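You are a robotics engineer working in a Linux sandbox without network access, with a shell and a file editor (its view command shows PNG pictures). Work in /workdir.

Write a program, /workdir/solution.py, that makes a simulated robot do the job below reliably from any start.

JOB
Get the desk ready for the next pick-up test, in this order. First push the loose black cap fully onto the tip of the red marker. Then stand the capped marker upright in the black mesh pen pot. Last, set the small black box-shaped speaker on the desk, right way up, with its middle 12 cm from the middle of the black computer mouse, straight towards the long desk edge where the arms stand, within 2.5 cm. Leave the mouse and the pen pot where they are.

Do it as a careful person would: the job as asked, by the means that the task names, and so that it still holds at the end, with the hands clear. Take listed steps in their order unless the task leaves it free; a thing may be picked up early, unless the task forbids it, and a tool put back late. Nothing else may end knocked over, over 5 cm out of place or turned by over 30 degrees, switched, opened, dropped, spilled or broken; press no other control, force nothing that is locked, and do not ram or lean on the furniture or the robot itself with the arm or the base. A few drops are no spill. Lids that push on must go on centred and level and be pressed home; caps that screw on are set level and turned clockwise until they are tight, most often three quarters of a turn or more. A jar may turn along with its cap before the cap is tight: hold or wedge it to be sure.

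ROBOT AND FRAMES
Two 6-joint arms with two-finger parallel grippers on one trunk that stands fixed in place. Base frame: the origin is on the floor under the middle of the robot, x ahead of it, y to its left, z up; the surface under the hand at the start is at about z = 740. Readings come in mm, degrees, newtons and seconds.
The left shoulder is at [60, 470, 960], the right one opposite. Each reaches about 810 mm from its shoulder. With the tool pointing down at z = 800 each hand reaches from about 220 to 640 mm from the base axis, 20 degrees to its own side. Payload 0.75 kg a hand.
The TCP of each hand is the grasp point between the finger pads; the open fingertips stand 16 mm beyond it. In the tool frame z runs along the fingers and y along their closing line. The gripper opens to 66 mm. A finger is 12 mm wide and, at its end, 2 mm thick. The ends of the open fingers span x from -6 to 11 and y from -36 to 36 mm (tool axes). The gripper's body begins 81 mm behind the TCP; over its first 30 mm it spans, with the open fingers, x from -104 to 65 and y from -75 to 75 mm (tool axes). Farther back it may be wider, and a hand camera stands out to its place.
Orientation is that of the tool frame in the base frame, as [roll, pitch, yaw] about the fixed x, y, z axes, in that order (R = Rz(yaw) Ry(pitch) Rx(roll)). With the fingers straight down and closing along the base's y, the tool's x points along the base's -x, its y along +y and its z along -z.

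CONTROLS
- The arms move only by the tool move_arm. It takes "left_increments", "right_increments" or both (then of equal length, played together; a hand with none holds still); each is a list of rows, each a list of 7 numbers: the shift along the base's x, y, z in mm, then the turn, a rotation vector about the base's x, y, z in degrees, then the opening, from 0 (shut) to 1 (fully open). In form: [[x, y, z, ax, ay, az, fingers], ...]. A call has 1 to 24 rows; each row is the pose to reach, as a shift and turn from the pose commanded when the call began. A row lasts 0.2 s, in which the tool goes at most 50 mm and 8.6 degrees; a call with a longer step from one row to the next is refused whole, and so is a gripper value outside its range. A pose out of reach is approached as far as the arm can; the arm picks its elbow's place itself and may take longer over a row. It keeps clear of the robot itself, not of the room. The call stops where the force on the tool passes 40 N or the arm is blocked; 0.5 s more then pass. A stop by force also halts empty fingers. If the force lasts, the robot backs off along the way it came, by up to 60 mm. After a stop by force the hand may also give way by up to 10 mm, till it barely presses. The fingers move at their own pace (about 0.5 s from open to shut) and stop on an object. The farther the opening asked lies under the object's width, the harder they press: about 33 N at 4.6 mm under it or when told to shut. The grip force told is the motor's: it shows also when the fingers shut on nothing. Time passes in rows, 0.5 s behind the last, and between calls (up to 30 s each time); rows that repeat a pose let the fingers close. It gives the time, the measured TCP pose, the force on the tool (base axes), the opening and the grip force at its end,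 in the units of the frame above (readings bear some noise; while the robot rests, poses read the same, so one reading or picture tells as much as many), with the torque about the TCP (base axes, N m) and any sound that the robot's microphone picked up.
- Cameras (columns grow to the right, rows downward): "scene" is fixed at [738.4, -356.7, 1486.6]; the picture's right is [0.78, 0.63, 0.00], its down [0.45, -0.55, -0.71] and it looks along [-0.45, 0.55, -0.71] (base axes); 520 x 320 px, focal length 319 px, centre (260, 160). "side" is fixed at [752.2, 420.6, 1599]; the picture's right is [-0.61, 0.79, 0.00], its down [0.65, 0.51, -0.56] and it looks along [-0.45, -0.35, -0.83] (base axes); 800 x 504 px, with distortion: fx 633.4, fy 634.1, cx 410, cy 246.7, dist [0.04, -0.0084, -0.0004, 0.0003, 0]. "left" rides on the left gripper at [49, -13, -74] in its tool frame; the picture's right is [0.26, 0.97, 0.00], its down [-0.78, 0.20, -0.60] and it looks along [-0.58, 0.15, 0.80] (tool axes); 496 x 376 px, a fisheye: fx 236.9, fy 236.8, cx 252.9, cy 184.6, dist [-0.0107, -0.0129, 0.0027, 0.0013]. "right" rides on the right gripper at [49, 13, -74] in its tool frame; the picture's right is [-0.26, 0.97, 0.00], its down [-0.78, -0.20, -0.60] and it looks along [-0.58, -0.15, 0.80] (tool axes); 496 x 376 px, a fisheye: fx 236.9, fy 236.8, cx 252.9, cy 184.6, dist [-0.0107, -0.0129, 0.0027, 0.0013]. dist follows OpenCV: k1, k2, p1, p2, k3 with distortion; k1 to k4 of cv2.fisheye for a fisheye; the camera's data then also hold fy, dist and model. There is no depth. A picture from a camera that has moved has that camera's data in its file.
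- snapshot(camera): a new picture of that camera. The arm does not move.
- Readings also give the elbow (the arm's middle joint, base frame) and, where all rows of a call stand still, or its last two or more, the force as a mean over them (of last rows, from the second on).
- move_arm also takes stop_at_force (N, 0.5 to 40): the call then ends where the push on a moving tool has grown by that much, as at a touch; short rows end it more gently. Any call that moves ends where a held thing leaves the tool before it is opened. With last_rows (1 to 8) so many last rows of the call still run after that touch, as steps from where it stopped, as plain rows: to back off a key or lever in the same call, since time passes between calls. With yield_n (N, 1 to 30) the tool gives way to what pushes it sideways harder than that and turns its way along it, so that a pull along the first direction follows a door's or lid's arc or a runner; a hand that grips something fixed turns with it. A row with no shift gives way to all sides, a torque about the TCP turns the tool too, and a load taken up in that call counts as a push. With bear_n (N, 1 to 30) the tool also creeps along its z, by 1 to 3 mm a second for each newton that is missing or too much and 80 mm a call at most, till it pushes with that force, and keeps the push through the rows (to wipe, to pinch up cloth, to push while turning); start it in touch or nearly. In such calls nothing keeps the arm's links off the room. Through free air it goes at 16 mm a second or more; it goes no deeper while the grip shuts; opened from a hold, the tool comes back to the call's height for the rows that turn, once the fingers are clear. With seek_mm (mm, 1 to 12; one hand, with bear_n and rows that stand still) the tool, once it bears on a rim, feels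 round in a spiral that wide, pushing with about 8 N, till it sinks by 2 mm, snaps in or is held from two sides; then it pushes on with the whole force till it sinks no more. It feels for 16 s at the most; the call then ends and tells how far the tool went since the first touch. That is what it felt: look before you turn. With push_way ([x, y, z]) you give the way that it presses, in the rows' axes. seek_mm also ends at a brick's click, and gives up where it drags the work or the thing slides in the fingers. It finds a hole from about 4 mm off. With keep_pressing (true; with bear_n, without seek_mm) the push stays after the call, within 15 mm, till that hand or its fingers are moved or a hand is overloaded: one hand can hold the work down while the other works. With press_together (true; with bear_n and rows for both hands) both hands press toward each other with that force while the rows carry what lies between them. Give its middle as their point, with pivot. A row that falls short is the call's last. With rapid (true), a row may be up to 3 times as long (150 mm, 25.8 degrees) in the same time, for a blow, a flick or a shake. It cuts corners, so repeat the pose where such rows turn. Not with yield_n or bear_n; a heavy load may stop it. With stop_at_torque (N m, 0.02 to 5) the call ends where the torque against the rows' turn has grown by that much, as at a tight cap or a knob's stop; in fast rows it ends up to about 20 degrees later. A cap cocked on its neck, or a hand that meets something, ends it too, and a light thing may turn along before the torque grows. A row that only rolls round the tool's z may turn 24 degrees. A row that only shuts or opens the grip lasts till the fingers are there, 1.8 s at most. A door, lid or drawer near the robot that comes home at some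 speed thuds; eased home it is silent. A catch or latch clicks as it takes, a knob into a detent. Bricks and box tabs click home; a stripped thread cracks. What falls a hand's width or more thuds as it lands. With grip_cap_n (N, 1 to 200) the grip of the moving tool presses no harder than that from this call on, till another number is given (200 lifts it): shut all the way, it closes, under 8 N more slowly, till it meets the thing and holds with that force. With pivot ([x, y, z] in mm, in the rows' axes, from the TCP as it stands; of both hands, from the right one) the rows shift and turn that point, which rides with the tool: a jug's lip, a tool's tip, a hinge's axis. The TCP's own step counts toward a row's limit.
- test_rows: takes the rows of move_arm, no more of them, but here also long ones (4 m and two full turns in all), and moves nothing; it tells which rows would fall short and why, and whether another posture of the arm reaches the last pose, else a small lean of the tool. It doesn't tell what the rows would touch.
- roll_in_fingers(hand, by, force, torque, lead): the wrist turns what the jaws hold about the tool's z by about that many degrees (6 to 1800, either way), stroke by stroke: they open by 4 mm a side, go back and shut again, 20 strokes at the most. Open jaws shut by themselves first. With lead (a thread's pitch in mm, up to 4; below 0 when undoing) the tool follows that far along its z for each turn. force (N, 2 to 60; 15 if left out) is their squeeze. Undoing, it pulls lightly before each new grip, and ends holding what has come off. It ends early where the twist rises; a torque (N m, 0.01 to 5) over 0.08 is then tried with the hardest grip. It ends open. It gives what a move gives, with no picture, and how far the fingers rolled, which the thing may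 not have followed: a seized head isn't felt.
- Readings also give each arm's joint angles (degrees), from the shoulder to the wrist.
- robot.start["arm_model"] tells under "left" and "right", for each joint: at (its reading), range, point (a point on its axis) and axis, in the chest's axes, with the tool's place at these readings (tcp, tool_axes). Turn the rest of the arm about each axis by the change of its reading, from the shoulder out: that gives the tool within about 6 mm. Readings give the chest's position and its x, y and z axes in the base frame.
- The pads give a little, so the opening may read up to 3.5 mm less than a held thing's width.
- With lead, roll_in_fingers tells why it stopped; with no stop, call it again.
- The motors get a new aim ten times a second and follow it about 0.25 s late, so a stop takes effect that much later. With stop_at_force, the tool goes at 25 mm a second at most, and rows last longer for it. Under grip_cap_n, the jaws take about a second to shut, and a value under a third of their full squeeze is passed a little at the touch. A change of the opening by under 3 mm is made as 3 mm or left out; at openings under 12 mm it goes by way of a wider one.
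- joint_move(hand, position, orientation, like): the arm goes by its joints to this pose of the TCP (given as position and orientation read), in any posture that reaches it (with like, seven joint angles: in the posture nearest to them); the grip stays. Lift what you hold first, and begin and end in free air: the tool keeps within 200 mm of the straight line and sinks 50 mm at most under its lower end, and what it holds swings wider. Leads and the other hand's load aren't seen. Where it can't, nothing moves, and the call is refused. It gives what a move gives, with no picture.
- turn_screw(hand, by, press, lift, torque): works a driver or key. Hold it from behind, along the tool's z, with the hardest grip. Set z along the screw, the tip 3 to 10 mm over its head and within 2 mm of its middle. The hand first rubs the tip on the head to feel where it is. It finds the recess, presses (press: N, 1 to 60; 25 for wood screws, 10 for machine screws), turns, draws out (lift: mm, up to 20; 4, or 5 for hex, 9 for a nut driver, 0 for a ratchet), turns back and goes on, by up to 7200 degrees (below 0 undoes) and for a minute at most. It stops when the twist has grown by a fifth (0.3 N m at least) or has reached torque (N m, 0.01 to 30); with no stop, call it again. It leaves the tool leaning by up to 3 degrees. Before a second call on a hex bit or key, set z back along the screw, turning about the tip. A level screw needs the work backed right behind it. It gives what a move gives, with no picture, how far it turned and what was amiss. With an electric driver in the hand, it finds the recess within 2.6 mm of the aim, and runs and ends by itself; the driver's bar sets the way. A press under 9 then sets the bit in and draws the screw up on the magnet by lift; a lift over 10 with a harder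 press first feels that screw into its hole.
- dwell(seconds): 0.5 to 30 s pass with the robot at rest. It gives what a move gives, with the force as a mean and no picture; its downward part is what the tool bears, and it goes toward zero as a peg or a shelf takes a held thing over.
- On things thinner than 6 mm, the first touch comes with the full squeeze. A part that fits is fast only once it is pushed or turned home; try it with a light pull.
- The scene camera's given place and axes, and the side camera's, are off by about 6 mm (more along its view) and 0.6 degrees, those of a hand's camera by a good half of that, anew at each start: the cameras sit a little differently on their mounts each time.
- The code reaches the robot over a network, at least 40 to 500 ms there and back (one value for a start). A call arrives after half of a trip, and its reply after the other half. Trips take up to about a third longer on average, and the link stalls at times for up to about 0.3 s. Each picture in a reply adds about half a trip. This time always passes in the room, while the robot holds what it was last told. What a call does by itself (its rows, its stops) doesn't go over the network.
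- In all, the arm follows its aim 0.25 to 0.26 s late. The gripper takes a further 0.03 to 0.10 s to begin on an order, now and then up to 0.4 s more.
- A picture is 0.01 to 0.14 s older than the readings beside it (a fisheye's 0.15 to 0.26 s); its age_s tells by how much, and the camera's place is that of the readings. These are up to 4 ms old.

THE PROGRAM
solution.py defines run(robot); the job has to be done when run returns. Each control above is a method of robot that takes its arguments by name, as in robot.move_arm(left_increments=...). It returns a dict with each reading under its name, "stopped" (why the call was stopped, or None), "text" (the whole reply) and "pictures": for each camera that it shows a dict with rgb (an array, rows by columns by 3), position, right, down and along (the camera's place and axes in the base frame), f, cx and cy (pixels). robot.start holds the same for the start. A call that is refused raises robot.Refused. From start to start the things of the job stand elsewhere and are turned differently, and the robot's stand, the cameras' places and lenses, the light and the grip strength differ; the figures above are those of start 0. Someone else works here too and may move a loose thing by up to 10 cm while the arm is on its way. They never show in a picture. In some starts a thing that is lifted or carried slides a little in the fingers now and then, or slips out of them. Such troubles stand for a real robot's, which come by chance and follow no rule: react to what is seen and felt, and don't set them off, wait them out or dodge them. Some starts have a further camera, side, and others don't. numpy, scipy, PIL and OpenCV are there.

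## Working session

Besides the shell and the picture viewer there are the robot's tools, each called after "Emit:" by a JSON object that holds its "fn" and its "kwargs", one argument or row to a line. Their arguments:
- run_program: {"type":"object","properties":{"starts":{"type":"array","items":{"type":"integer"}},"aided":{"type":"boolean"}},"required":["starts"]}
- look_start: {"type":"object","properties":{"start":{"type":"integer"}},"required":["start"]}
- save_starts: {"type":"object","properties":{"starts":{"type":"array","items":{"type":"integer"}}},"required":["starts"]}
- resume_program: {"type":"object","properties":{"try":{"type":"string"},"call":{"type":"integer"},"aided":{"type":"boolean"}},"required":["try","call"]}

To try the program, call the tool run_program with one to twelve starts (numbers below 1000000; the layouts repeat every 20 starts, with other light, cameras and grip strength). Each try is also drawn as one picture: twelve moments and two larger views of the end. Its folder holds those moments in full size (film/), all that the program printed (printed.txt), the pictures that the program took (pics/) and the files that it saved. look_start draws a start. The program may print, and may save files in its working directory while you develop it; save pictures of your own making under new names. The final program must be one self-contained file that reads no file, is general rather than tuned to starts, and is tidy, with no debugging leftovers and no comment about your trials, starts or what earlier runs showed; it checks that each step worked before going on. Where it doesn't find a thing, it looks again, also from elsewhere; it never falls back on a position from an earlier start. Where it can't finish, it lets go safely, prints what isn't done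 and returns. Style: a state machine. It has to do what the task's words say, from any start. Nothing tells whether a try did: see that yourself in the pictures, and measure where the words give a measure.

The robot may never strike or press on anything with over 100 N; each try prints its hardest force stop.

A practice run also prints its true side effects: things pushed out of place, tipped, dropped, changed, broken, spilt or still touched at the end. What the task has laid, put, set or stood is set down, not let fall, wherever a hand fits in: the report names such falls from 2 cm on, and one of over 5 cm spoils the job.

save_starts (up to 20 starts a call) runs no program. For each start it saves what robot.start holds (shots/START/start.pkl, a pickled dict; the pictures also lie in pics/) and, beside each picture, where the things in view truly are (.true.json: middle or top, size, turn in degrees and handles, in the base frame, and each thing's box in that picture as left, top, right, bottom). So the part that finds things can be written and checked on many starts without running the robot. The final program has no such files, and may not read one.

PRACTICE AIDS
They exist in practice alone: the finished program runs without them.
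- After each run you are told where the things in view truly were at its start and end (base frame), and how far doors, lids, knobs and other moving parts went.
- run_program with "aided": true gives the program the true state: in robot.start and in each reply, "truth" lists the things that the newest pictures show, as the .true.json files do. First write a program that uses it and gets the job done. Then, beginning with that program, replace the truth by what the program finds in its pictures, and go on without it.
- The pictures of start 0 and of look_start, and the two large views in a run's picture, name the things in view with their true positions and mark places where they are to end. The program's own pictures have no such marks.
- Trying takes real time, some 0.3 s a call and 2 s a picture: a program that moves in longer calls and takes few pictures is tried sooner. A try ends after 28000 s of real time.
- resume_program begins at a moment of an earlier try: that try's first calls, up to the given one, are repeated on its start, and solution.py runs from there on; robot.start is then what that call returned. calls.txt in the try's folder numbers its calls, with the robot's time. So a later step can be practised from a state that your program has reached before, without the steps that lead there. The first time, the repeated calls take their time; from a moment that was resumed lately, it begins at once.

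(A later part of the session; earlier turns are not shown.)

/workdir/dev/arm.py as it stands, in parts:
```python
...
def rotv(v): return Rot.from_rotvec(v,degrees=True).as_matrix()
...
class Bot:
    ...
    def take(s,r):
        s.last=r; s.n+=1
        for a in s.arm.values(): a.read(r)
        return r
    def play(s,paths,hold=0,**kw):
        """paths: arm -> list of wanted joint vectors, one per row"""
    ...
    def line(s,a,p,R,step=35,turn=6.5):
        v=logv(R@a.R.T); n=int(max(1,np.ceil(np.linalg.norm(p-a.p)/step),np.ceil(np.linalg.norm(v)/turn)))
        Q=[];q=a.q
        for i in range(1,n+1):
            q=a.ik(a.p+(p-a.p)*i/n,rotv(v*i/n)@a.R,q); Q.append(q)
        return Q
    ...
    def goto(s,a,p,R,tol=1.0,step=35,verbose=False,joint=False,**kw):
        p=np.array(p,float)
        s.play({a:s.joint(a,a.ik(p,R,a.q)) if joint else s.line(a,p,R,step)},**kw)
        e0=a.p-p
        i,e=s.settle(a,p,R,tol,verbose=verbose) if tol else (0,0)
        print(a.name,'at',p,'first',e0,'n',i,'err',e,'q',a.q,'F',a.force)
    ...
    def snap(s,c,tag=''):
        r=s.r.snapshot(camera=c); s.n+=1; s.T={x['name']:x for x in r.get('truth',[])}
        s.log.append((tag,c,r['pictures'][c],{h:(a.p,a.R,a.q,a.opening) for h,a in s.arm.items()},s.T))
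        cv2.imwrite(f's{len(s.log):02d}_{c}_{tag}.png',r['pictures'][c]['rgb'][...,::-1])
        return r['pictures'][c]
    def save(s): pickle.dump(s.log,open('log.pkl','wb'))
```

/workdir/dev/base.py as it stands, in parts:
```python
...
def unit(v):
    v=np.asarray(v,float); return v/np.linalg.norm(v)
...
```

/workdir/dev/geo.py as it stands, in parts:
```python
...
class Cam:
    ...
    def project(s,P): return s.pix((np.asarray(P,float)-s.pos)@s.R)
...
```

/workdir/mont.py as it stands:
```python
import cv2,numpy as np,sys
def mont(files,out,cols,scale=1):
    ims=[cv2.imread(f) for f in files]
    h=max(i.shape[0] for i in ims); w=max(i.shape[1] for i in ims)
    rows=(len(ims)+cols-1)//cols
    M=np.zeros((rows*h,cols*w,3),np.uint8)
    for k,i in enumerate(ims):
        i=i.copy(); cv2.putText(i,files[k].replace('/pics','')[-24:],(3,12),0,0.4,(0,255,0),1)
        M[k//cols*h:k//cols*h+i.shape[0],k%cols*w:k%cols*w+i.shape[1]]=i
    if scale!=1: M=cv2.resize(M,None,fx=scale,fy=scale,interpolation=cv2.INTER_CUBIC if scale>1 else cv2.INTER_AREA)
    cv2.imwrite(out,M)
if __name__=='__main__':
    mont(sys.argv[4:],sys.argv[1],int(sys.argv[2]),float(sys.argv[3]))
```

View /workdir/v/a.png

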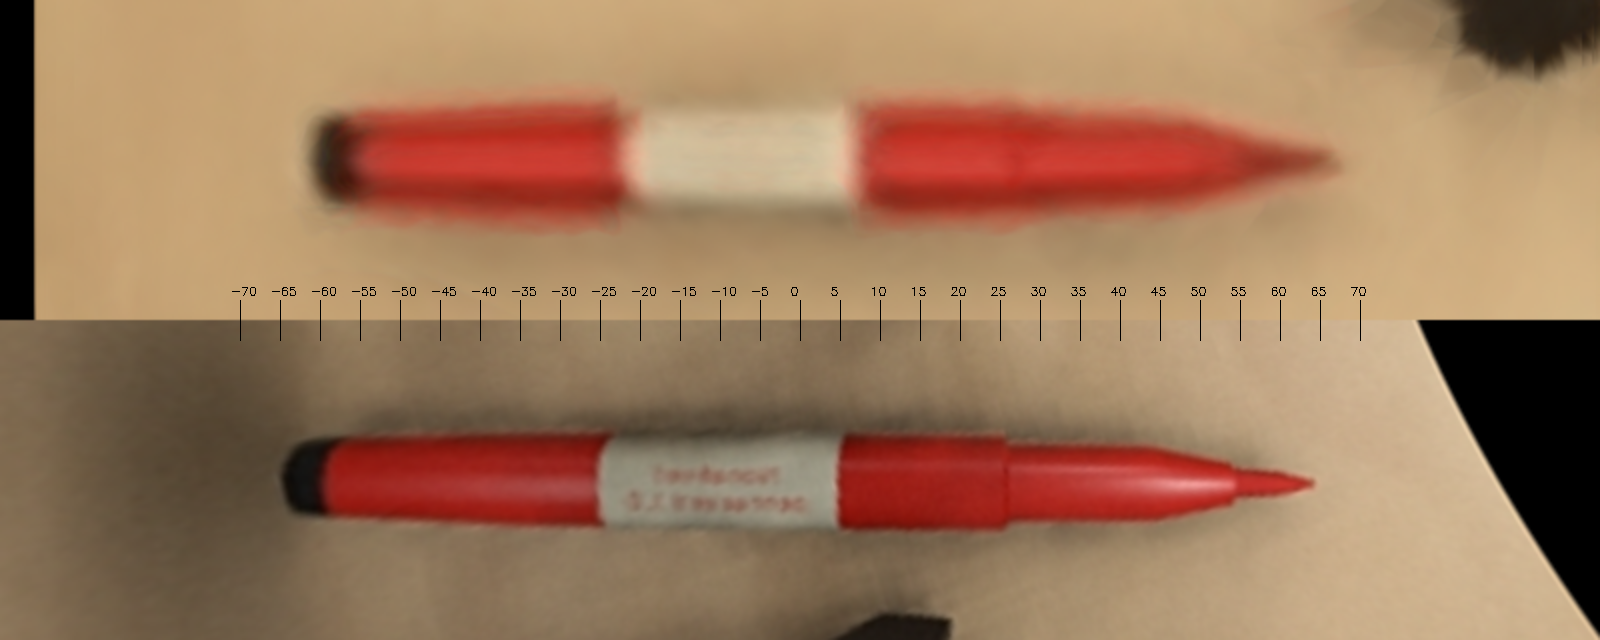

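```bash
cd /workdir; tail -3 runs/004_start3/calls.txt; cat > dev/e4.py <<'E'
def show(b):
    for n in('red marker','red marker cap'):
        if n in b.T: t=b.T[n]; print('   ',n,t['centre'],t['yaw'],t['tilt'],t['foot_top_z'])
def frame(a,y): y=unit(y-a*(a@y)); return np.column_stack([a,y,np.cross(a,y)])
def strip(cam,p0,d,s0,s1,half=20,res=0.4):
    n=unit(np.cross(d,p0-cam.pos)); S,T=np.meshgrid(np.arange(s0,s1,res),np.arange(-half,half+1e-6,res))
    uv=cam.project(p0+S[...,None]*d+T[...,None]*n).astype(np.float32)
    return cv2.remap(cam.rgb,uv[...,0],uv[...,1],cv2.INTER_LINEAR),S[0],T[:,0],n
def run(robot):
    st=pickle.load(open('/workdir/shots/3/start.pkl','rb')); r=robot.dwell(seconds=0.5); robot.start={**st,**r}
    b=Bot(robot); C,M=b.arm['left'],b.arm['right']; C.grip=M.grip=0
    try:
        m=np.array([np.cos(np.radians(20)),0,np.sin(np.radians(20))]); c=np.array([np.sin(np.radians(35)),0,np.cos(np.radians(35))])
        tipM=np.array([0,0,11])+55*m; mouthC=np.array([0,0,8])+37*c
        P=np.array([340,20,980.]); a=unit([.73,.51,.46]); ey=np.array([0,1.,0])
        RM=frame(a,np.cross([.69,.29,-.66],a))@frame(m,ey).T
        RC=frame(-a,rotv(a*105)@RM[:,1])@frame(c,ey).T
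        b.goto(C,P+a*70-RC@mouthC,RC,joint=True)
        b.goto(M,P-RM@tipM,RM,joint=True)
        b.goto(C,P+a*14-RC@mouthC,RC)
        b.snap('left'); b.snap('right'); b.snap('side');b.snap('scene'); show(b)
        print('nominal',P-63*a,P+39*a)
    finally:
        b.save()
E
cat dev/base.py dev/geo.py dev/arm.py dev/e4.py > solution.py
```

```text
63 58.9 s move_arm
64 59.1 s snapshot
65 59.3 s snapshot
```

Emit:
{"fn": "resume_program", "kwargs": {
  "try": "004_start3",
  "call": 65,
  "aided": true
}}

```text
start 3: the program ran to its end; ended at 76 s after 17 calls; force stops 1, the hardest at 63 N; side effects: red marker is still touched; red marker/cap is still touched; picture: runs/005_start3/film.png
truly, at the start (base frame, mm): red marker middle [413.0, 0.0, 746.0], turned -90.0 degrees; pen pot middle [324.0, 212.0, 789.0], turned 33.0 degrees; small speaker middle [645.0, 99.0, 750.0], turned -97.0 degrees; desk top [595.0, -350.0, 740.0], turned -90.0 degrees; computer mouse middle [637.0, -137.0, 760.0], turned -89.0 degrees; red marker cap middle [500.0, -20.0, 765.0], turned -90.0 degrees
truly, at the end (base frame, mm): red marker middle [293.0, -15.0, 947.0], turned -60.0 degrees; pen pot middle [324.0, 212.0, 789.0], turned 33.0 degrees; small speaker middle [645.0, 99.0, 750.0], turned -97.0 degrees; desk top [595.0, -350.0, 740.0], turned -90.0 degrees; computer mouse middle [637.0, -137.0, 760.0], turned -89.0 degrees; red marker cap middle [372.0, 42.0, 1002.0], turned -72.0 degrees; mouse mat middle [520.0, 320.0, 742.0], turned -87.0 degrees; main mouse button middle [663.0, -124.0, 763.0], turned to -0.0 degrees (shut 0.0, open 2.0); scroll wheel middle [668.0, -136.0, 761.0], turned to -0.0 degrees (shut 0.0, open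 360.0); menu mouse button middle [667.0, -149.0, 762.0], turned to -0.0 degrees (shut 0.0, open 2.0)
truly, parts that move: main mouse button turns from 0 (shut) to 2 (open) degrees: -0 at the start, -0 to -0 on the way, -0 at the end; scroll wheel turns from 0 (shut) to 360 (open) degrees: -0 at the start, -0 to -0 on the way, -0 at the end; menu mouse button turns from 0 (shut) to 2 (open) degrees: -0 at the start, -0 to -0 on the way, -0 at the end; back arrow key slides from 0 (shut) to 2 (open) mm: -0 at the start, -0 to -0 on the way, -0 at the end; second alt key slides from 0 (shut) to 2 (open) mm: -0 at the start, -0 to -0 on the way, -0 at the end; down arrow key slides from 0 (shut) to 2 (open) mm: -0 at the start, -0 to -0 on the way, -0 at the end; second ctrl key slides from 0 (shut) to 2 (open) mm: -0 at the start, -0 to -0 on the way, -0 at the end; forward arrow key slides from 0 (shut) to 2 (open) mm: -0 at the start, -0 to -0 on the way, -0 at the end
left at [ 419.9   81.4 1032.5] first [ 4.2 -4.6 12.2] n 3 err [-0.6  0.1 -0.   0.5 -0.1 -0. ] q [-27.5  24.2  83.9 -69.2  72.3  24.9] F [-15.4   7.3  -0.4]
right at [292.4 -11.2 962.1] first [ 0.5 -0.  -3.1] n 3 err [-0.4 -0.3 -0.2  0.5  0.5  0.3] q [  76.9   17.2   99.3  -56.8   47.2 -102.8] F [ -3.6 -13.    0.6]
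left at [ 379.1   52.9 1006.8] first [-3.9  1.9 -3. ] n 3 err [ 0.  -0.1  1.  -0.5  0.2 -0.7] q [-33.6  21.7  92.8 -72.2  64.1  28.7] F [ 13.8 -11.4  -2.7]
    red marker [293.0, -15.0, 947.0] -60.0 63 [912.0, 982.0]
    red marker cap [372.0, 42.0, 1002.0] -72.0 65 [983.0, 1021.0]
nominal [294.1 -12.1 951.1] [368.4  39.8 997.9]
```

```bash
cd /workdir; python3 mont.py v/a.png 2 1.2 runs/005_start3/s0*.png
```

```text
(no output)
```

View /workdir/v/a.png

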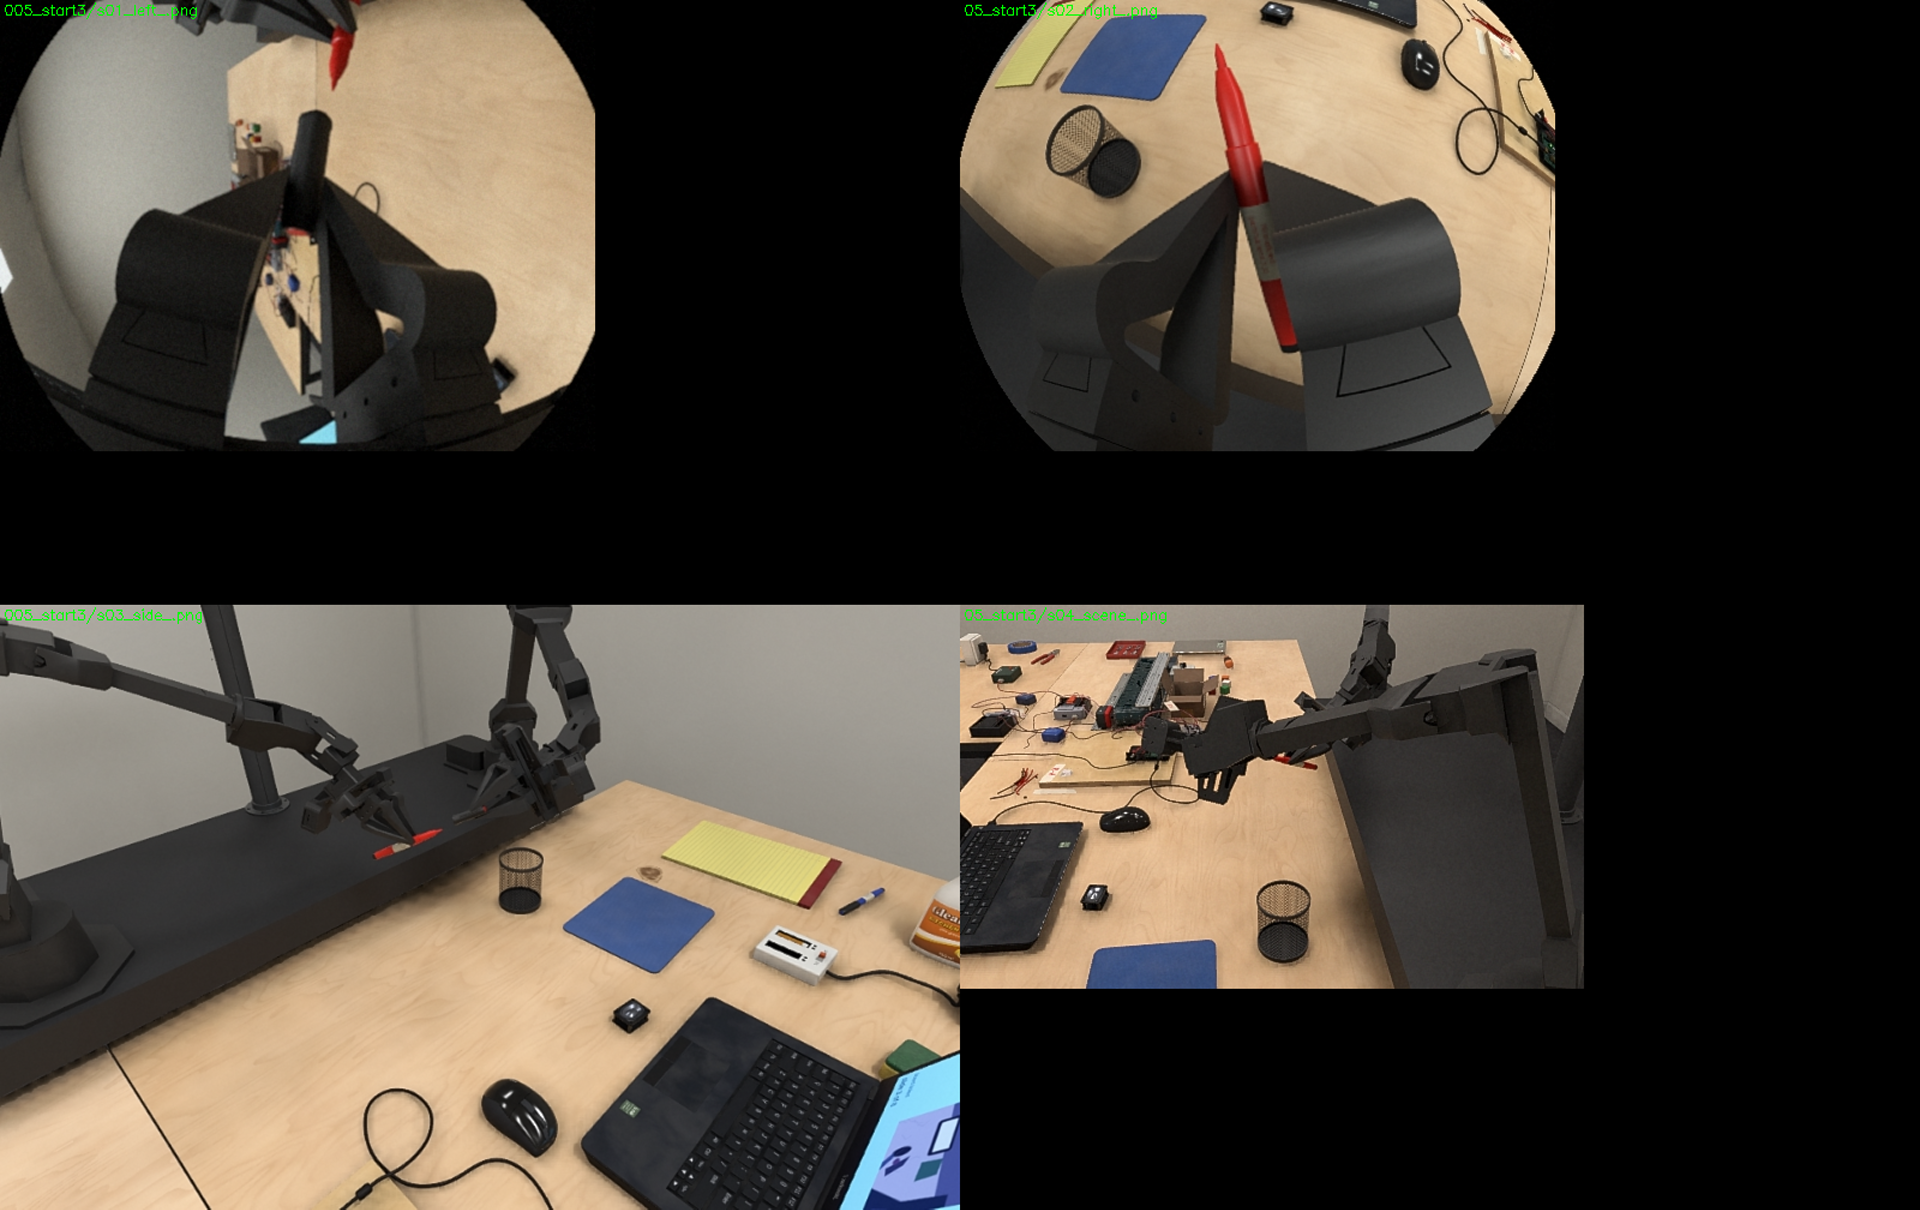

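```bash
cd /workdir; cat > dev/join.py <<'E'
RES=0.4
def frame(a,y): y=unit(y-a*(a@y)); return np.column_stack([a,y,np.cross(a,y)])
def strip(cam,p0,d,s0,s1,half=24):
    n=unit(np.cross(d,p0-cam.pos)); S,T=np.meshgrid(np.arange(s0,s1,RES),np.arange(-half,half+1e-6,RES))
    uv=cam.project(p0+S[...,None]*d+T[...,None]*n).astype(np.float32)
    h,w=cam.rgb.shape[:2]
    ok=(uv[...,0]>0)&(uv[...,0]<w-1)&(uv[...,1]>0)&(uv[...,1]<h-1)
    return cv2.remap(cam.rgb,uv[...,0],uv[...,1],cv2.INTER_LINEAR).astype(np.float32),ok,S[0],T[:,0],n
def redness(im): return (im[...,0]-np.maximum(im[...,1],im[...,2]))/(im[...,0]+im[...,1]+25)
def see_marker(cam,tip,d):
    im,ok,s,t,n=strip(cam,tip,-d,-22,62); red=(redness(im)>0.33)&ok
    red=cv2.morphologyEx(red.astype(np.uint8),cv2.MORPH_CLOSE,np.ones((9,3),np.uint8))
    k,lab,st,_=cv2.connectedComponentsWithStats(red)
    if k<2 or st[1:,4].max()<150: return None
    m=lab==1+np.argmax(st[1:,4]); w=m.sum(0)*RES; cols=np.nonzero(w)[0]; c=(m*t[:,None]).sum(0)/np.maximum(m.sum(0),1)
    s0=s[cols[0]]; use=(w>0)&(s>s0+3)&(s<s0+42)&ok[np.clip(((c-t[0])/RES).astype(int)+np.array([[-18],[18]]),0,len(t)-1),np.arange(len(s))].all(0)
    if use.sum()<15: return None
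    f=np.polyfit(s[use],c[use],1)
    for _ in range(3):
        wgt=1/(0.3+abs(c-np.polyval(f,s))); f=np.polyfit(s[use],c[use],1,w=wgt[use])
    return dict(n=n,s0=s0,lo=s[use][0],hi=s[use][-1],f=f,im=im,s=s,t=t,w=w)
def see_cap(cam,mouth,c,slopes=np.arange(-0.2,0.201,0.01)):
    im,ok,s,t,n=strip(cam,mouth,-c,-22,40); g=np.log(cv2.GaussianBlur(im.max(2),(0,0),0.8)+12)
    G=np.zeros_like(g); G[2:-2]=g[4:]-g[:-4]; G=np.clip(G,-0.9,0.9)*cv2.erode(ok.astype(np.uint8),np.ones((7,3),np.uint8))
    dark=np.clip((np.log(75)-g)/0.3,0,1)*ok
    best=None
    for sl in slopes:
        M=np.float32([[1,0,0],[sl,1,sl*s[0]/RES]]); Gs=cv2.warpAffine(G,M,G.shape[::-1],flags=cv2.INTER_LINEAR|cv2.WARP_INVERSE_MAP)
        Ds=cv2.warpAffine(dark,M,G.shape[::-1],flags=cv2.INTER_LINEAR|cv2.WARP_INVERSE_MAP)
        for W in range(28,38):
            E=(Gs[W:]-Gs[:-W])*Ds[W//2:W//2-W]; sc=E.sum(1); i=np.argmax(sc)
            if best is None or sc[i]>best[0]: best=(sc[i],sl,t[i]+W*RES/2,W*RES,E[i],Ds[i+W//2-6:i+W//2+7].mean(0))
    sc,sl,t0,W,E,D=best
    if sc<15: return None
    on=np.nonzero(E>0.5)[0]; k=np.argmax(np.cumsum(0.5-D[:on[len(on)//2]+1]))
    return dict(n=n,s0=s[k],lo=s[on[0]],hi=s[on[-1]],f=np.array([sl,t0]),im=im,s=s,t=t,w=W,sc=sc)
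def draw(ms,name):
    out=[]
    for m in ms:
        im=np.zeros((363,640,3),np.uint8)
        if m:
            a=cv2.resize(m['im'].astype(np.uint8)[...,::-1],None,fx=3,fy=3); im[:,:a.shape[1]]=a[:,:640]
            px=lambda s:(int((s-m['s'][0])/RES*3+1),int((np.polyval(m['f'],s)-m['t'][0])/RES*3+1))
            cv2.line(im,px(m['lo']),px(m['hi']),(0,255,0)); cv2.circle(im,px(m['s0']),3,(255,255,0))
        out.append(im)
    cv2.imwrite(name,np.vstack([np.hstack(out[:2]),np.hstack(out[2:])]))
def refit(m,p,d,bulge,cam):
    v=unit(p-cam.pos); k=abs(v@d); s0=m['s0']+bulge*k/np.sqrt(1-k*k)
    return p-d*s0+m['n']*np.polyval(m['f'],s0),unit(d-m['n']*m['f'][0])
class Join:
    def __init__(s,b,M,C,tip,m,mouth,c): s.b,s.M,s.C,s.tip,s.m,s.mouth,s.c=b,M,C,tip,m,mouth,c; s.dp=np.zeros(3); s.dr=np.zeros(3); s.k=0
    def look(s,own):
        M,C=s.M,s.C; cm,cc=Cam(s.b.snap(M.name)),Cam(s.b.snap(C.name))
        tip,m=M.p+M.R@s.tip,M.R@s.m; mouth,c=C.p+C.R@s.mouth,C.R@s.c
        a=see_marker(cm,tip,m); b_=see_cap(cc,mouth,c,np.arange(-0.04,0.041,0.01))
        if own:
            tip,m=refit(a,tip,m,0,cm); s.tip,s.m=M.R.T@(tip-M.p),M.R.T@m
            mouth,c=refit(b_,mouth,c,6.5,cc); s.mouth,s.c=C.R.T@(mouth-C.p),C.R.T@c
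            print('own',s.tip,s.m*100,s.mouth,s.c*100,b_['w'])
        D=rotv(s.dr); tip2,m2=tip-s.dp,D.T@m; mouth2,c2=mouth+s.dp,D@c
        u=see_marker(cc,tip2,m2); v=see_cap(cm,mouth2,c2)
        s.k+=1; draw([a,b_,u,v],f'j{s.k:02d}.png')
        A=[np.eye(6)*0.1]; y=[np.zeros(6)]
        for o,sg,d,cam,bul in((u,-1,m2,cc,0),(v,1,c2,cm,6.5)):
            if not o: print('unseen'); continue
            print('   seen',sg,'s0 %.1f lo %.1f hi %.1f'%(o['s0'],o['lo'],o['hi']),'angle %.1f t %.1f'%(np.degrees(o['f'][0]),o['f'][1]),o['w'] if sg>0 else '')
            for x in(o['lo'],o['hi']):
                A.append([sg*np.r_[o['n'],np.radians(np.cross(-d*x,o['n']))]/0.4]); y.append([np.polyval(o['f'],x)/0.4])
            if own:
                p=tip2 if sg<0 else mouth2; q,_=refit(o,p,d,bul,cam); w=unit(np.cross(o['n'],p-cam.pos))
                A.append([sg*np.r_[w,0,0,0]/3]); y.append([w@(q-p)/3])
        x=np.linalg.lstsq(np.vstack(A),np.concatenate(y),rcond=None)[0]; s.dp+=x[:3]; s.dr+=x[3:]
        mouth2,c2=mouth+s.dp,rotv(s.dr)@c; e=mouth2-tip; gap=e@m
        print('dp',s.dp,'dr',s.dr,'gap %.1f'%gap,'lateral',e-gap*m,'angle',np.degrees(np.cross(-c2,m)))
        return gap
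    def goal(s,gap):
        M,C=s.M,s.C; tip,m=M.p+M.R@s.tip,M.R@s.m; c=rotv(s.dr)@C.R@s.c
        R=rotv(np.degrees(np.cross(-c,m)))@C.R
        return tip+gap*m-s.dp-R@s.mouth,R
E
cat > dev/e5.py <<'E'
def show(b):
    for n in('red marker','red marker cap'):
        if n in b.T: t=b.T[n]; print('   ',n,t['centre'],t['yaw'],t['tilt'],end='')
    print('  dist %.1f'%np.linalg.norm(np.array(b.T['red marker']['centre'])-b.T['red marker cap']['centre']))
def run(robot):
    st=pickle.load(open('/workdir/shots/3/start.pkl','rb')); r=robot.dwell(seconds=0.5); robot.start={**st,**r}
    b=Bot(robot); C,M=b.arm['left'],b.arm['right']; C.grip=M.grip=0
    try:
        m=np.array([np.cos(np.radians(20)),0,np.sin(np.radians(20))]); c=np.array([np.sin(np.radians(35)),0,np.cos(np.radians(35))])
        J=Join(b,M,C,np.array([0,0,11])+55*m,m,np.array([0,0,8])+37*c,c)
        J.look(True); show(b)
        for gap in (8,4,3,-6,-14):
            p,R=J.goal(gap); b.goto(C,p,R); J.look(gap>0); show(b)
        a=M.R@J.m
        for k in range(9):
            p=C.p-a*5; r=b.play({C:b.line(C,p,C.R,5)}); b.snap('right'); print(k,'moved',(p+a*5-C.p)@a,'M',M.p,'F',C.force,M.force,C.opening,M.opening,[l for l in r['text'].split('\n') if 'sound' in l or 'hear' in l or 'click' in l]); show(b)
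            if r['stopped']: break
        b.snap('left')
    finally:
        b.save()
E
cat dev/base.py dev/geo.py dev/arm.py dev/join.py dev/e5.py > solution.py; tail -1 runs/005_start3/calls.txt
```

```text
82 76.3 s snapshot
```

Emit:
{"fn": "resume_program", "kwargs": {
  "try": "005_start3",
  "call": 82,
  "aided": true
}}

```text
start 3: the program ran to its end; ended at 100 s after 41 calls; force stops 0; side effects: red marker is still touched; red marker/cap is still touched; picture: runs/006_start3/film.png
truly, at the start (base frame, mm): red marker middle [413.0, 0.0, 746.0], turned -90.0 degrees; pen pot middle [324.0, 212.0, 789.0], turned 33.0 degrees; small speaker middle [645.0, 99.0, 750.0], turned -97.0 degrees; desk top [595.0, -350.0, 740.0], turned -90.0 degrees; computer mouse middle [637.0, -137.0, 760.0], turned -89.0 degrees; red marker cap middle [500.0, -20.0, 765.0], turned -90.0 degrees
truly, at the end (base frame, mm): red marker middle [289.0, -14.0, 941.0], turned -61.0 degrees; pen pot middle [324.0, 212.0, 789.0], turned 33.0 degrees; small speaker middle [645.0, 99.0, 750.0], turned -97.0 degrees; desk top [595.0, -350.0, 740.0], turned -90.0 degrees; computer mouse middle [637.0, -137.0, 760.0], turned -89.0 degrees; red marker cap middle [328.0, 9.0, 964.0], turned -81.0 degrees; main mouse button middle [663.0, -124.0, 763.0], turned to -0.0 degrees (shut 0.0, open 2.0); mouse mat middle [520.0, 320.0, 742.0], turned -87.0 degrees; scroll wheel middle [668.0, -136.0, 761.0], turned to -0.0 degrees (shut 0.0, open 360.0); menu mouse button middle [667.0, -149.0, 762.0], turned to -0.0 degrees (shut 0.0, open 2.0)
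truly, parts that move: main mouse button turns from 0 (shut) to 2 (open) degrees: -0 at the start, -0 to -0 on the way, -0 at the end; scroll wheel turns from 0 (shut) to 360 (open) degrees: -0 at the start, -0 to -0 on the way, -0 at the end; menu mouse button turns from 0 (shut) to 2 (open) degrees: -0 at the start, -0 to -0 on the way, -0 at the end; space key slides from 0 (shut) to 2 (open) mm: -0 at the start, -0 to -0 on the way, -0 at the end; alt key slides from 0 (shut) to 2 (open) mm: -0 at the start, -0 to -0 on the way, -0 at the end; menu key slides from 0 (shut) to 2 (open) mm: -0 at the start, -0 to -0 on the way, -0 at the end
.4 t -0.0 12.8
dp [ 1.5  7.9 11.6] dr [-0.3  0.3  0.1] gap -5.7 lateral [ 0.3 -0.  -0.4] angle [-1.5 -0.6  3. ]
    red marker [294.0, -14.0, 947.0] -60.0 63    red marker cap [355.0, 25.0, 982.0] -75.0 65  dist 80.4
left at [355.8  33.4 983.3] first [ 1.1  0.4 -1.1] n 1 err [-0.3 -0.8  0.   0.   0.1 -0.1] q [-37.2  22.8  95.5 -74.5  60.8  31.4] F [ 15.  -10.9  -3.8]
   seen -1 s0 18.0 lo 21.2 hi 56.0 angle 0.8 t 0.4 
   seen 1 s0 -0.4 lo 0.4 hi 27.6 angle 0.0 t -0.4 12.8
dp [ 1.9  7.7 11.2] dr [ 0.2 -0.4  0.1] gap -13.3 lateral [ 0.4  0.1 -0.6] angle [-0.5  0.8 -0.1]
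    red marker [294.0, -14.0, 947.0] -60.0 63    red marker cap [349.0, 23.0, 979.0] -72.0 65  dist 73.6
0 moved 0.7569411516824459 M [293.1  -8.8 962.8] F [17.6 -7.4 -1.7] [-1.8 -5.7  1.4] 12.4 10.5 []
    red marker [294.0, -14.0, 946.0] -60.0 63    red marker cap [348.0, 22.0, 978.0] -72.0 65  dist 72.4
1 moved 0.7677723356674621 M [292.9  -9.  962. ] F [18.5 -7.   0. ] [-3.5 -5.   1.6] 12.4 10.5 []
    red marker [293.0, -14.0, 946.0] -60.0 63    red marker cap [348.0, 22.0, 978.0] -72.0 65  dist 73.1
2 moved 0.8399257707769114 M [292.7  -9.6 961.2] F [20.2 -3.   0.2] [-3.4 -6.1  1. ] 12.4 10.5 []
    red marker [293.0, -14.0, 945.0] -61.0 63    red marker cap [348.0, 21.0, 977.0] -72.0 65  dist 72.6
3 moved 1.561667304730787 M [292.4 -10.3 960.1] F [21.4 -1.3 -0.1] [-4.3 -7.3  1.7] 12.4 10.5 []
    red marker [292.0, -15.0, 944.0] -61.0 63    red marker cap [348.0, 20.0, 975.0] -72.0 65  dist 73.0
4 moved 1.5670720587586688 M [291.3 -10.5 959.1] F [22.1  1.   2.2] [-6.  -7.7  2. ] 12.4 10.5 []
    red marker [291.0, -15.0, 943.0] -61.0 63    red marker cap [347.0, 20.0, 974.0] -73.0 65  dist 73.0
5 moved 1.972853142110195 M [289.6 -10.  957.8] F [24.4  1.1  1.3] [-7.4 -9.4  0.2] 12.4 10.5 []
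    red marker [289.0, -15.0, 941.0] -61.0 63    red marker cap [346.0, 19.0, 972.0] -75.0 66  dist 73.3
6 moved 8.667324777358898 M [288.8  -9.4 957.9] F [18.4 -6.1 -4.6] [-7.9 -7.1  4.1] 12.4 10.8 []
    red marker [289.0, -14.0, 942.0] -60.0 62    red marker cap [333.0, 13.0, 969.0] -81.0 66  dist 58.3
7 moved 9.34224747447798 M [288.7  -8.2 958.7] F [16.5 -0.4 -0.5] [-7.5 -9.6 -0.1] 12.4 10.5 []
    red marker [289.0, -13.0, 942.0] -60.0 62    red marker cap [330.0, 11.0, 967.0] -81.0 65  dist 53.7
8 moved 4.296866352551306 M [288.4  -8.9 958. ] F [11.4  5.7  8. ] [-7.2 -8.8 -0.2] 12.4 10.5 []
    red marker [289.0, -14.0, 941.0] -61.0 62    red marker cap [328.0, 9.0, 965.0] -81.0 65  dist 51.2
```

```bash
cd /workdir; head -32 runs/006_start3/printed.txt | cut -c1-170; python3 mont.py v/a.png 2 0.6 runs/006_start3/j0[1-6].png; python3 - <<'E'
import cv2,glob,numpy as np
fs=sorted(glob.glob('/workdir/runs/006_start3/s*.png'))
R=[cv2.imread(f)[:170,170:290] for f in fs if 'right' in f][3:]; L=[cv2.imread(f)[:170,200:320] for f in fs if 'left' in f][3:]
A=cv2.resize(np.vstack([np.hstack(R[:8]),np.hstack((R[8:]+L)[:8])]),None,fx=1.6,fy=1.6)
cv2.imwrite('/workdir/v/a.png',np.vstack([cv2.imread('/workdir/v/a.png')[:,:1536],A[:,:1536]]))
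E
```

```text
own [51.  -2.1 29.2] [93.9  1.5 34.4] [19.4  0.1 35.7] [57.6  2.  81.7] 11.600000000000001
   seen -1 s0 2.0 lo 5.2 hi 44.0 angle -2.0 t -6.0 
unseen
dp [-0.2 -2.9  5.4] dr [-1.2  1.5  0.4] gap 16.8 lateral [ 1.1 -4.8  3.4] angle [ 1.  -0.1 -1.4]
    red marker [294.0, -15.0, 947.0] -60.0 63    red marker cap [372.0, 42.0, 1002.0] -72.0 65  dist 111.2
left at [371.9  52.8 999.1] first [-0.1  0.9  2.1] n 1 err [ 0.4  0.1 -0.4  0.2  0.3 -0.2] q [-34.2  21.6  93.7 -71.5  64.   29.5] F [ 5.7 -1.4  4.3]
own [51.  -2.1 29.2] [93.9  1.1 34.3] [19.8 -0.1 36.2] [57.6  2.  81.7] 11.600000000000001
   seen -1 s0 2.0 lo 5.2 hi 44.0 angle -0.0 t 0.2 
   seen 1 s0 4.4 lo 5.6 hi 15.6 angle 2.9 t 7.2 13.600000000000001
dp [ 0.2  6.  10.2] dr [-2.   0.2  3. ] gap 13.9 lateral [-4.7  5.   2.1] angle [ 0.7  1.4 -2.6]
    red marker [294.0, -14.0, 947.0] -60.0 63    red marker cap [364.0, 42.0, 995.0] -73.0 64  dist 101.7
left at [370.5  41.3 992.4] first [-1.2  1.2  2.4] n 1 err [ 0.2  0.1  0.2  0.1 -0.1  0.1] q [-35.1  24.9  89.7 -70.3  66.4  27.8] F [-14.2  11.6   0.3]
own [51.  -2.3 29.2] [93.9  1.3 34.4] [19.2  0.1 35.4] [57.6  2.  81.7] 11.600000000000001
   seen -1 s0 1.6 lo 4.8 hi 43.6 angle 0.2 t 0.3 
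   seen 1 s0 -3.2 lo -2.4 hi 15.6 angle 0.0 t 0.4 12.8
dp [ 0.5  6.7 10.3] dr [-1.9 -0.1  3. ] gap 5.0 lateral [-0.1  0.4 -0.2] angle [ 0.   0.1 -0.1]
    red marker [294.0, -14.0, 947.0] -60.0 63    red marker cap [362.0, 31.0, 988.0] -75.0 65  dist 91.3
left at [369.1  39.8 991.5] first [1.1 0.2 1.1] n 1 err [-0.4  0.5 -0.4 -0.4  0.1 -0.1] q [-35.4  25.   89.4 -69.8  66.2  27.1] F [-11.6   9.5   0.6]
own [52.6 -2.5 29.7] [93.9  1.3 34.4] [19.6  0.3 35.9] [57.5  1.  81.8] 11.600000000000001
   seen -1 s0 4.4 lo 7.6 hi 46.4 angle 0.4 t 0.0 
   seen 1 s0 -2.4 lo -1.2 hi 17.6 angle 0.0 t 0.4 12.8
dp [ 1.7  8.  11.3] dr [-1.7 -0.4  3.1] gap 2.8 lateral [ 0.2 -0.4  0.1] angle [ 0.   0.1 -0.1]
    red marker [294.0, -14.0, 947.0] -60.0 63    red marker cap [361.0, 29.0, 987.0] -75.0 65  dist 89.1
left at [362.9  35.3 987.7] first [ 0.7  0.2 -0.6] n 0 err [-0.7 -0.2  0.6 -0.2 -0.1 -0. ] q [-36.3  25.   90.3 -70.3  65.3  27.6] F [ 17.  -10.4  -2. ]
   seen -1 s0 10.4 lo 13.6 hi 52.0 angle 1.1 t -0.4 
   seen 1 s0 -1.6 lo -0.0 hi 23.2 angle -3.4 t -0.0 12.8
dp [ 1.5  7.9 11.6] dr [-0.3  0.3  0.1] gap -5.7 lateral [ 0.3 -0.  -0.4] angle [-1.5 -0.6  3. ]
    red marker [294.0, -14.0, 947.0] -60.0 63    red marker cap [355.0, 25.0, 982.0] -75.0 65  dist 80.4
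left at [355.8  33.4 983.3] first [ 1.1  0.4 -1.1] n 1 err [-0.3 -0.8  0.   0.   0.1 -0.1] q [-37.2  22.8  95.5 -74.5  60.8  31.4] F [ 15.  -10.9  -3.8]
   seen -1 s0 18.0 lo 21.2 hi 56.0 angle 0.8 t 0.4 
   seen 1 s0 -0.4 lo 0.4 hi 27.6 angle 0.0 t -0.4 12.8
dp [ 1.9  7.7 11.2] dr [ 0.2 -0.4  0.1] gap -13.3 lateral [ 0.4  0.1 -0.6] angle [-0.5  0.8 -0.1]
```

View /workdir/v/a.png

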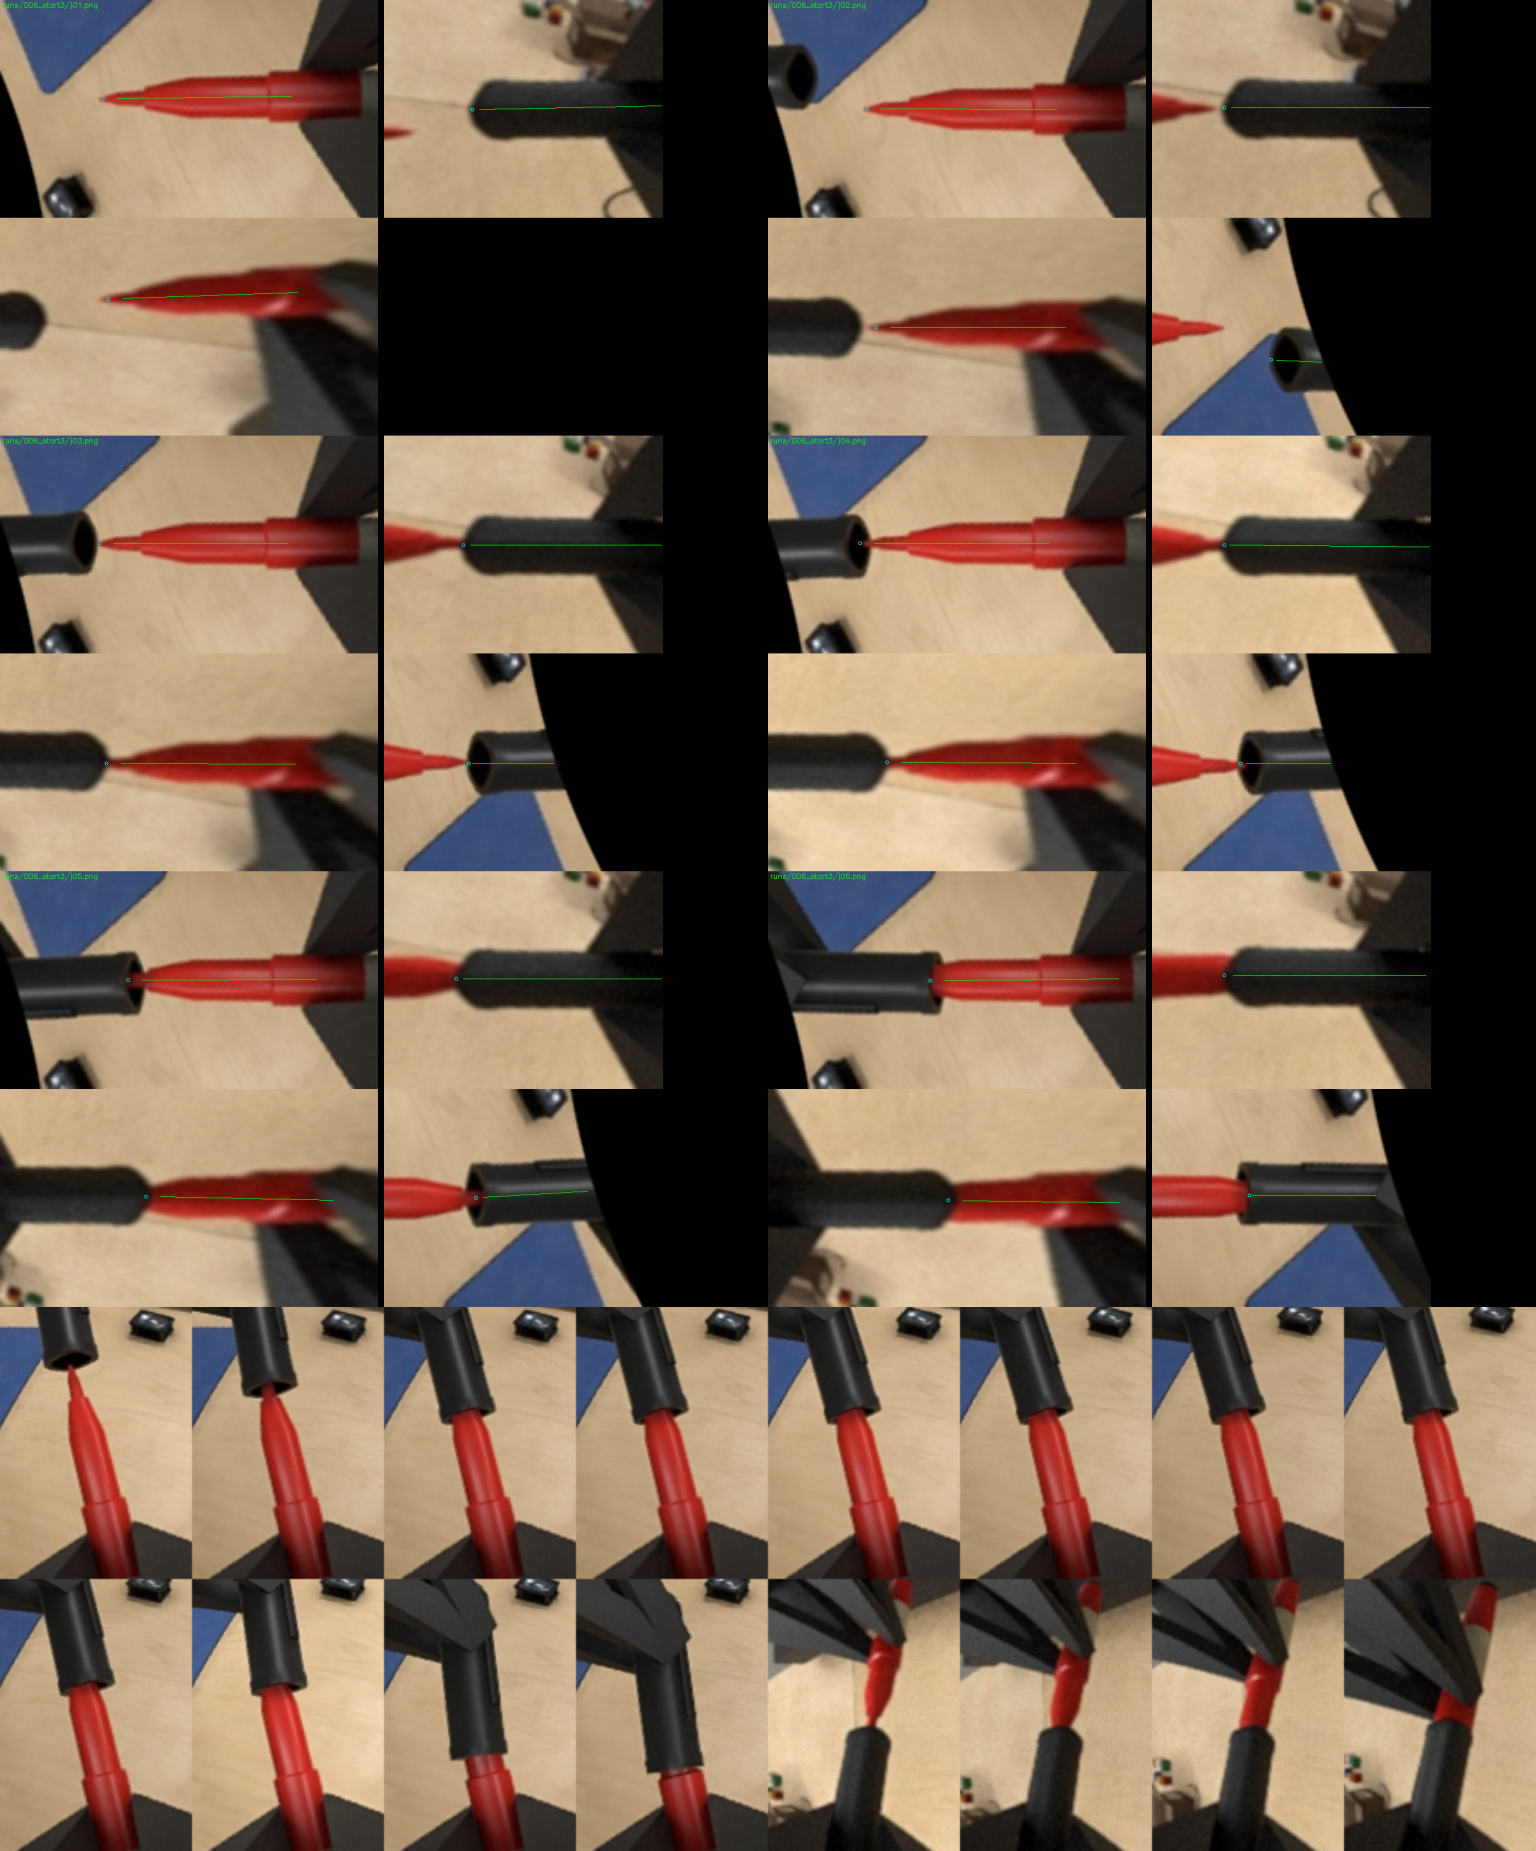

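```bash
cd /workdir; cat > dev/e6.py <<'E'
def show(b):
    for n in('red marker','red marker cap'):
        if n in b.T: t=b.T[n]; print('   ',n[-3:],t['centre'],t['yaw'],t['tilt'],end='')
    print('  dist %.1f'%np.linalg.norm(np.array(b.T['red marker']['centre'])-b.T['red marker cap']['centre']))
def extra(r): return {k:v for k,v in r.items() if not k.startswith(('left','right','chest','text','truth','pictures'))}
def run(robot):
    st=pickle.load(open('/workdir/shots/3/start.pkl','rb')); r=robot.dwell(seconds=0.5); robot.start={**st,**r}
    b=Bot(robot); C,M=b.arm['left'],b.arm['right']; C.grip=M.grip=0
    try:
        a=unit([.77,.44,.46])
        for k in range(14):
            sg=1 if k<7 else -2
            r=b.take(robot.move_arm(left_increments=[[*(-a*4*sg),0,0,0,0]]*3,right_increments=[[*(a*2*sg),0,0,0,0]]*3)); b.snap('right'); print(k,C.p,M.p,'F %.1f %.1f'%(C.force@a,M.force@a),C.force,M.force,extra(r)); show(b)
            if r['stopped']: break
        b.snap('left')
    finally:
        b.save()
E
cat dev/base.py dev/geo.py dev/arm.py dev/join.py dev/e6.py > solution.py; tail -1 runs/006_start3/calls.txt
```

```text
123 100.1 s snapshot
```

Emit:
{"fn": "resume_program", "kwargs": {
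  "try": "006_start3",
  "call": 123,
  "aided": true
}}

```text
start 3: the program ran to its end; ended at 109 s after 12 calls; force stops 1, the hardest at 40 N; side effects: red marker is still touched; red marker/cap is still touched; picture: runs/007_start3/film.png
truly, at the start (base frame, mm): red marker middle [413.0, 0.0, 746.0], turned -90.0 degrees; pen pot middle [324.0, 212.0, 789.0], turned 33.0 degrees; small speaker middle [645.0, 99.0, 750.0], turned -97.0 degrees; desk top [595.0, -350.0, 740.0], turned -90.0 degrees; computer mouse middle [637.0, -137.0, 760.0], turned -89.0 degrees; red marker cap middle [500.0, -20.0, 765.0], turned -90.0 degrees
truly, at the end (base frame, mm): red marker middle [290.0, -14.0, 934.0], turned -62.0 degrees; pen pot middle [324.0, 212.0, 789.0], turned 33.0 degrees; small speaker middle [645.0, 99.0, 750.0], turned -97.0 degrees; desk top [595.0, -350.0, 740.0], turned -90.0 degrees; computer mouse middle [637.0, -137.0, 760.0], turned -89.0 degrees; red marker cap middle [329.0, 8.0, 956.0], turned -79.0 degrees; main mouse button middle [663.0, -124.0, 763.0], turned to -0.0 degrees (shut 0.0, open 2.0); mouse mat middle [520.0, 320.0, 742.0], turned -87.0 degrees; scroll wheel middle [668.0, -136.0, 761.0], turned to -0.0 degrees (shut 0.0, open 360.0); menu mouse button middle [667.0, -149.0, 762.0], turned to -0.0 degrees (shut 0.0, open 2.0)
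truly, parts that move: main mouse button turns from 0 (shut) to 2 (open) degrees: -0 at the start, -0 to -0 on the way, -0 at the end; scroll wheel turns from 0 (shut) to 360 (open) degrees: -0 at the start, -0 to -0 on the way, -0 at the end; menu mouse button turns from 0 (shut) to 2 (open) degrees: -0 at the start, -0 to -0 on the way, -0 at the end
0 [333.3  17.7 968.1] [288.6  -9.2 957.1] F 15.0 -15.9 [10.5  6.9  8.3] [ -9.1 -18.4  -1.8] {'stopped': None, 't': 102.6, 'stops so far': '1, the hardest at 63 N'}
    ker [288.0, -14.0, 941.0] -61.0 62    cap [327.0, 8.0, 963.0] -80.0 66  dist 49.9
1 [333.3  17.4 966.3] [288.8  -9.6 955.5] F 16.9 -21.0 [10.9 11.   8. ] [-11.3 -23.2  -4.4] {'stopped': None, 't': 104.1, 'stops so far': '1, the hardest at 63 N'}
    ker [289.0, -15.0, 939.0] -61.0 63    cap [327.0, 8.0, 961.0] -80.0 66  dist 49.6
2 [333.6  17.3 964.5] [289.   -9.9 953.6] F 18.8 -26.6 [13.6  9.1  9.4] [-14.2 -29.9  -5.5] {'stopped': None, 't': 105.6, 'heard': 'snap', 'stops so far': '1, the hardest at 63 N'}
    ker [289.0, -15.0, 937.0] -62.0 63    cap [327.0, 7.0, 959.0] -80.0 66  dist 49.1
3 [334.4  17.3 962.9] [289.7  -9.9 952. ] F 20.7 -28.9 [15.2 11.2  8.8] [-15.7 -31.5  -6.4] {'stopped': None, 't': 107.0, 'stops so far': '1, the hardest at 63 N'}
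    ker [289.0, -15.0, 936.0] -62.0 63    cap [328.0, 7.0, 958.0] -79.0 66  dist 49.9
4 [335.2  17.9 961.1] [290.7  -9.5 950.6] F -1.6 -3.9 [-1.1 -0.3 -1.3] [-1.  -5.7 -1.3] {'stopped': 'stopped in row 3 (right hand): the force on the tool passed its limit at 40 N (the readings are from after the stop); the commanded pose is now the measured one', 't': 108.5, 'stops so far': '2, the hardest at 63 N', 'stopped in row 3 (right hand)': 'the force on the tool passed its limit at 40 N (the readings are from after the stop); the commanded pose is now the measured one'}
    ker [290.0, -14.0, 934.0] -62.0 64    cap [329.0, 8.0, 956.0] -79.0 65  dist 49.9
```

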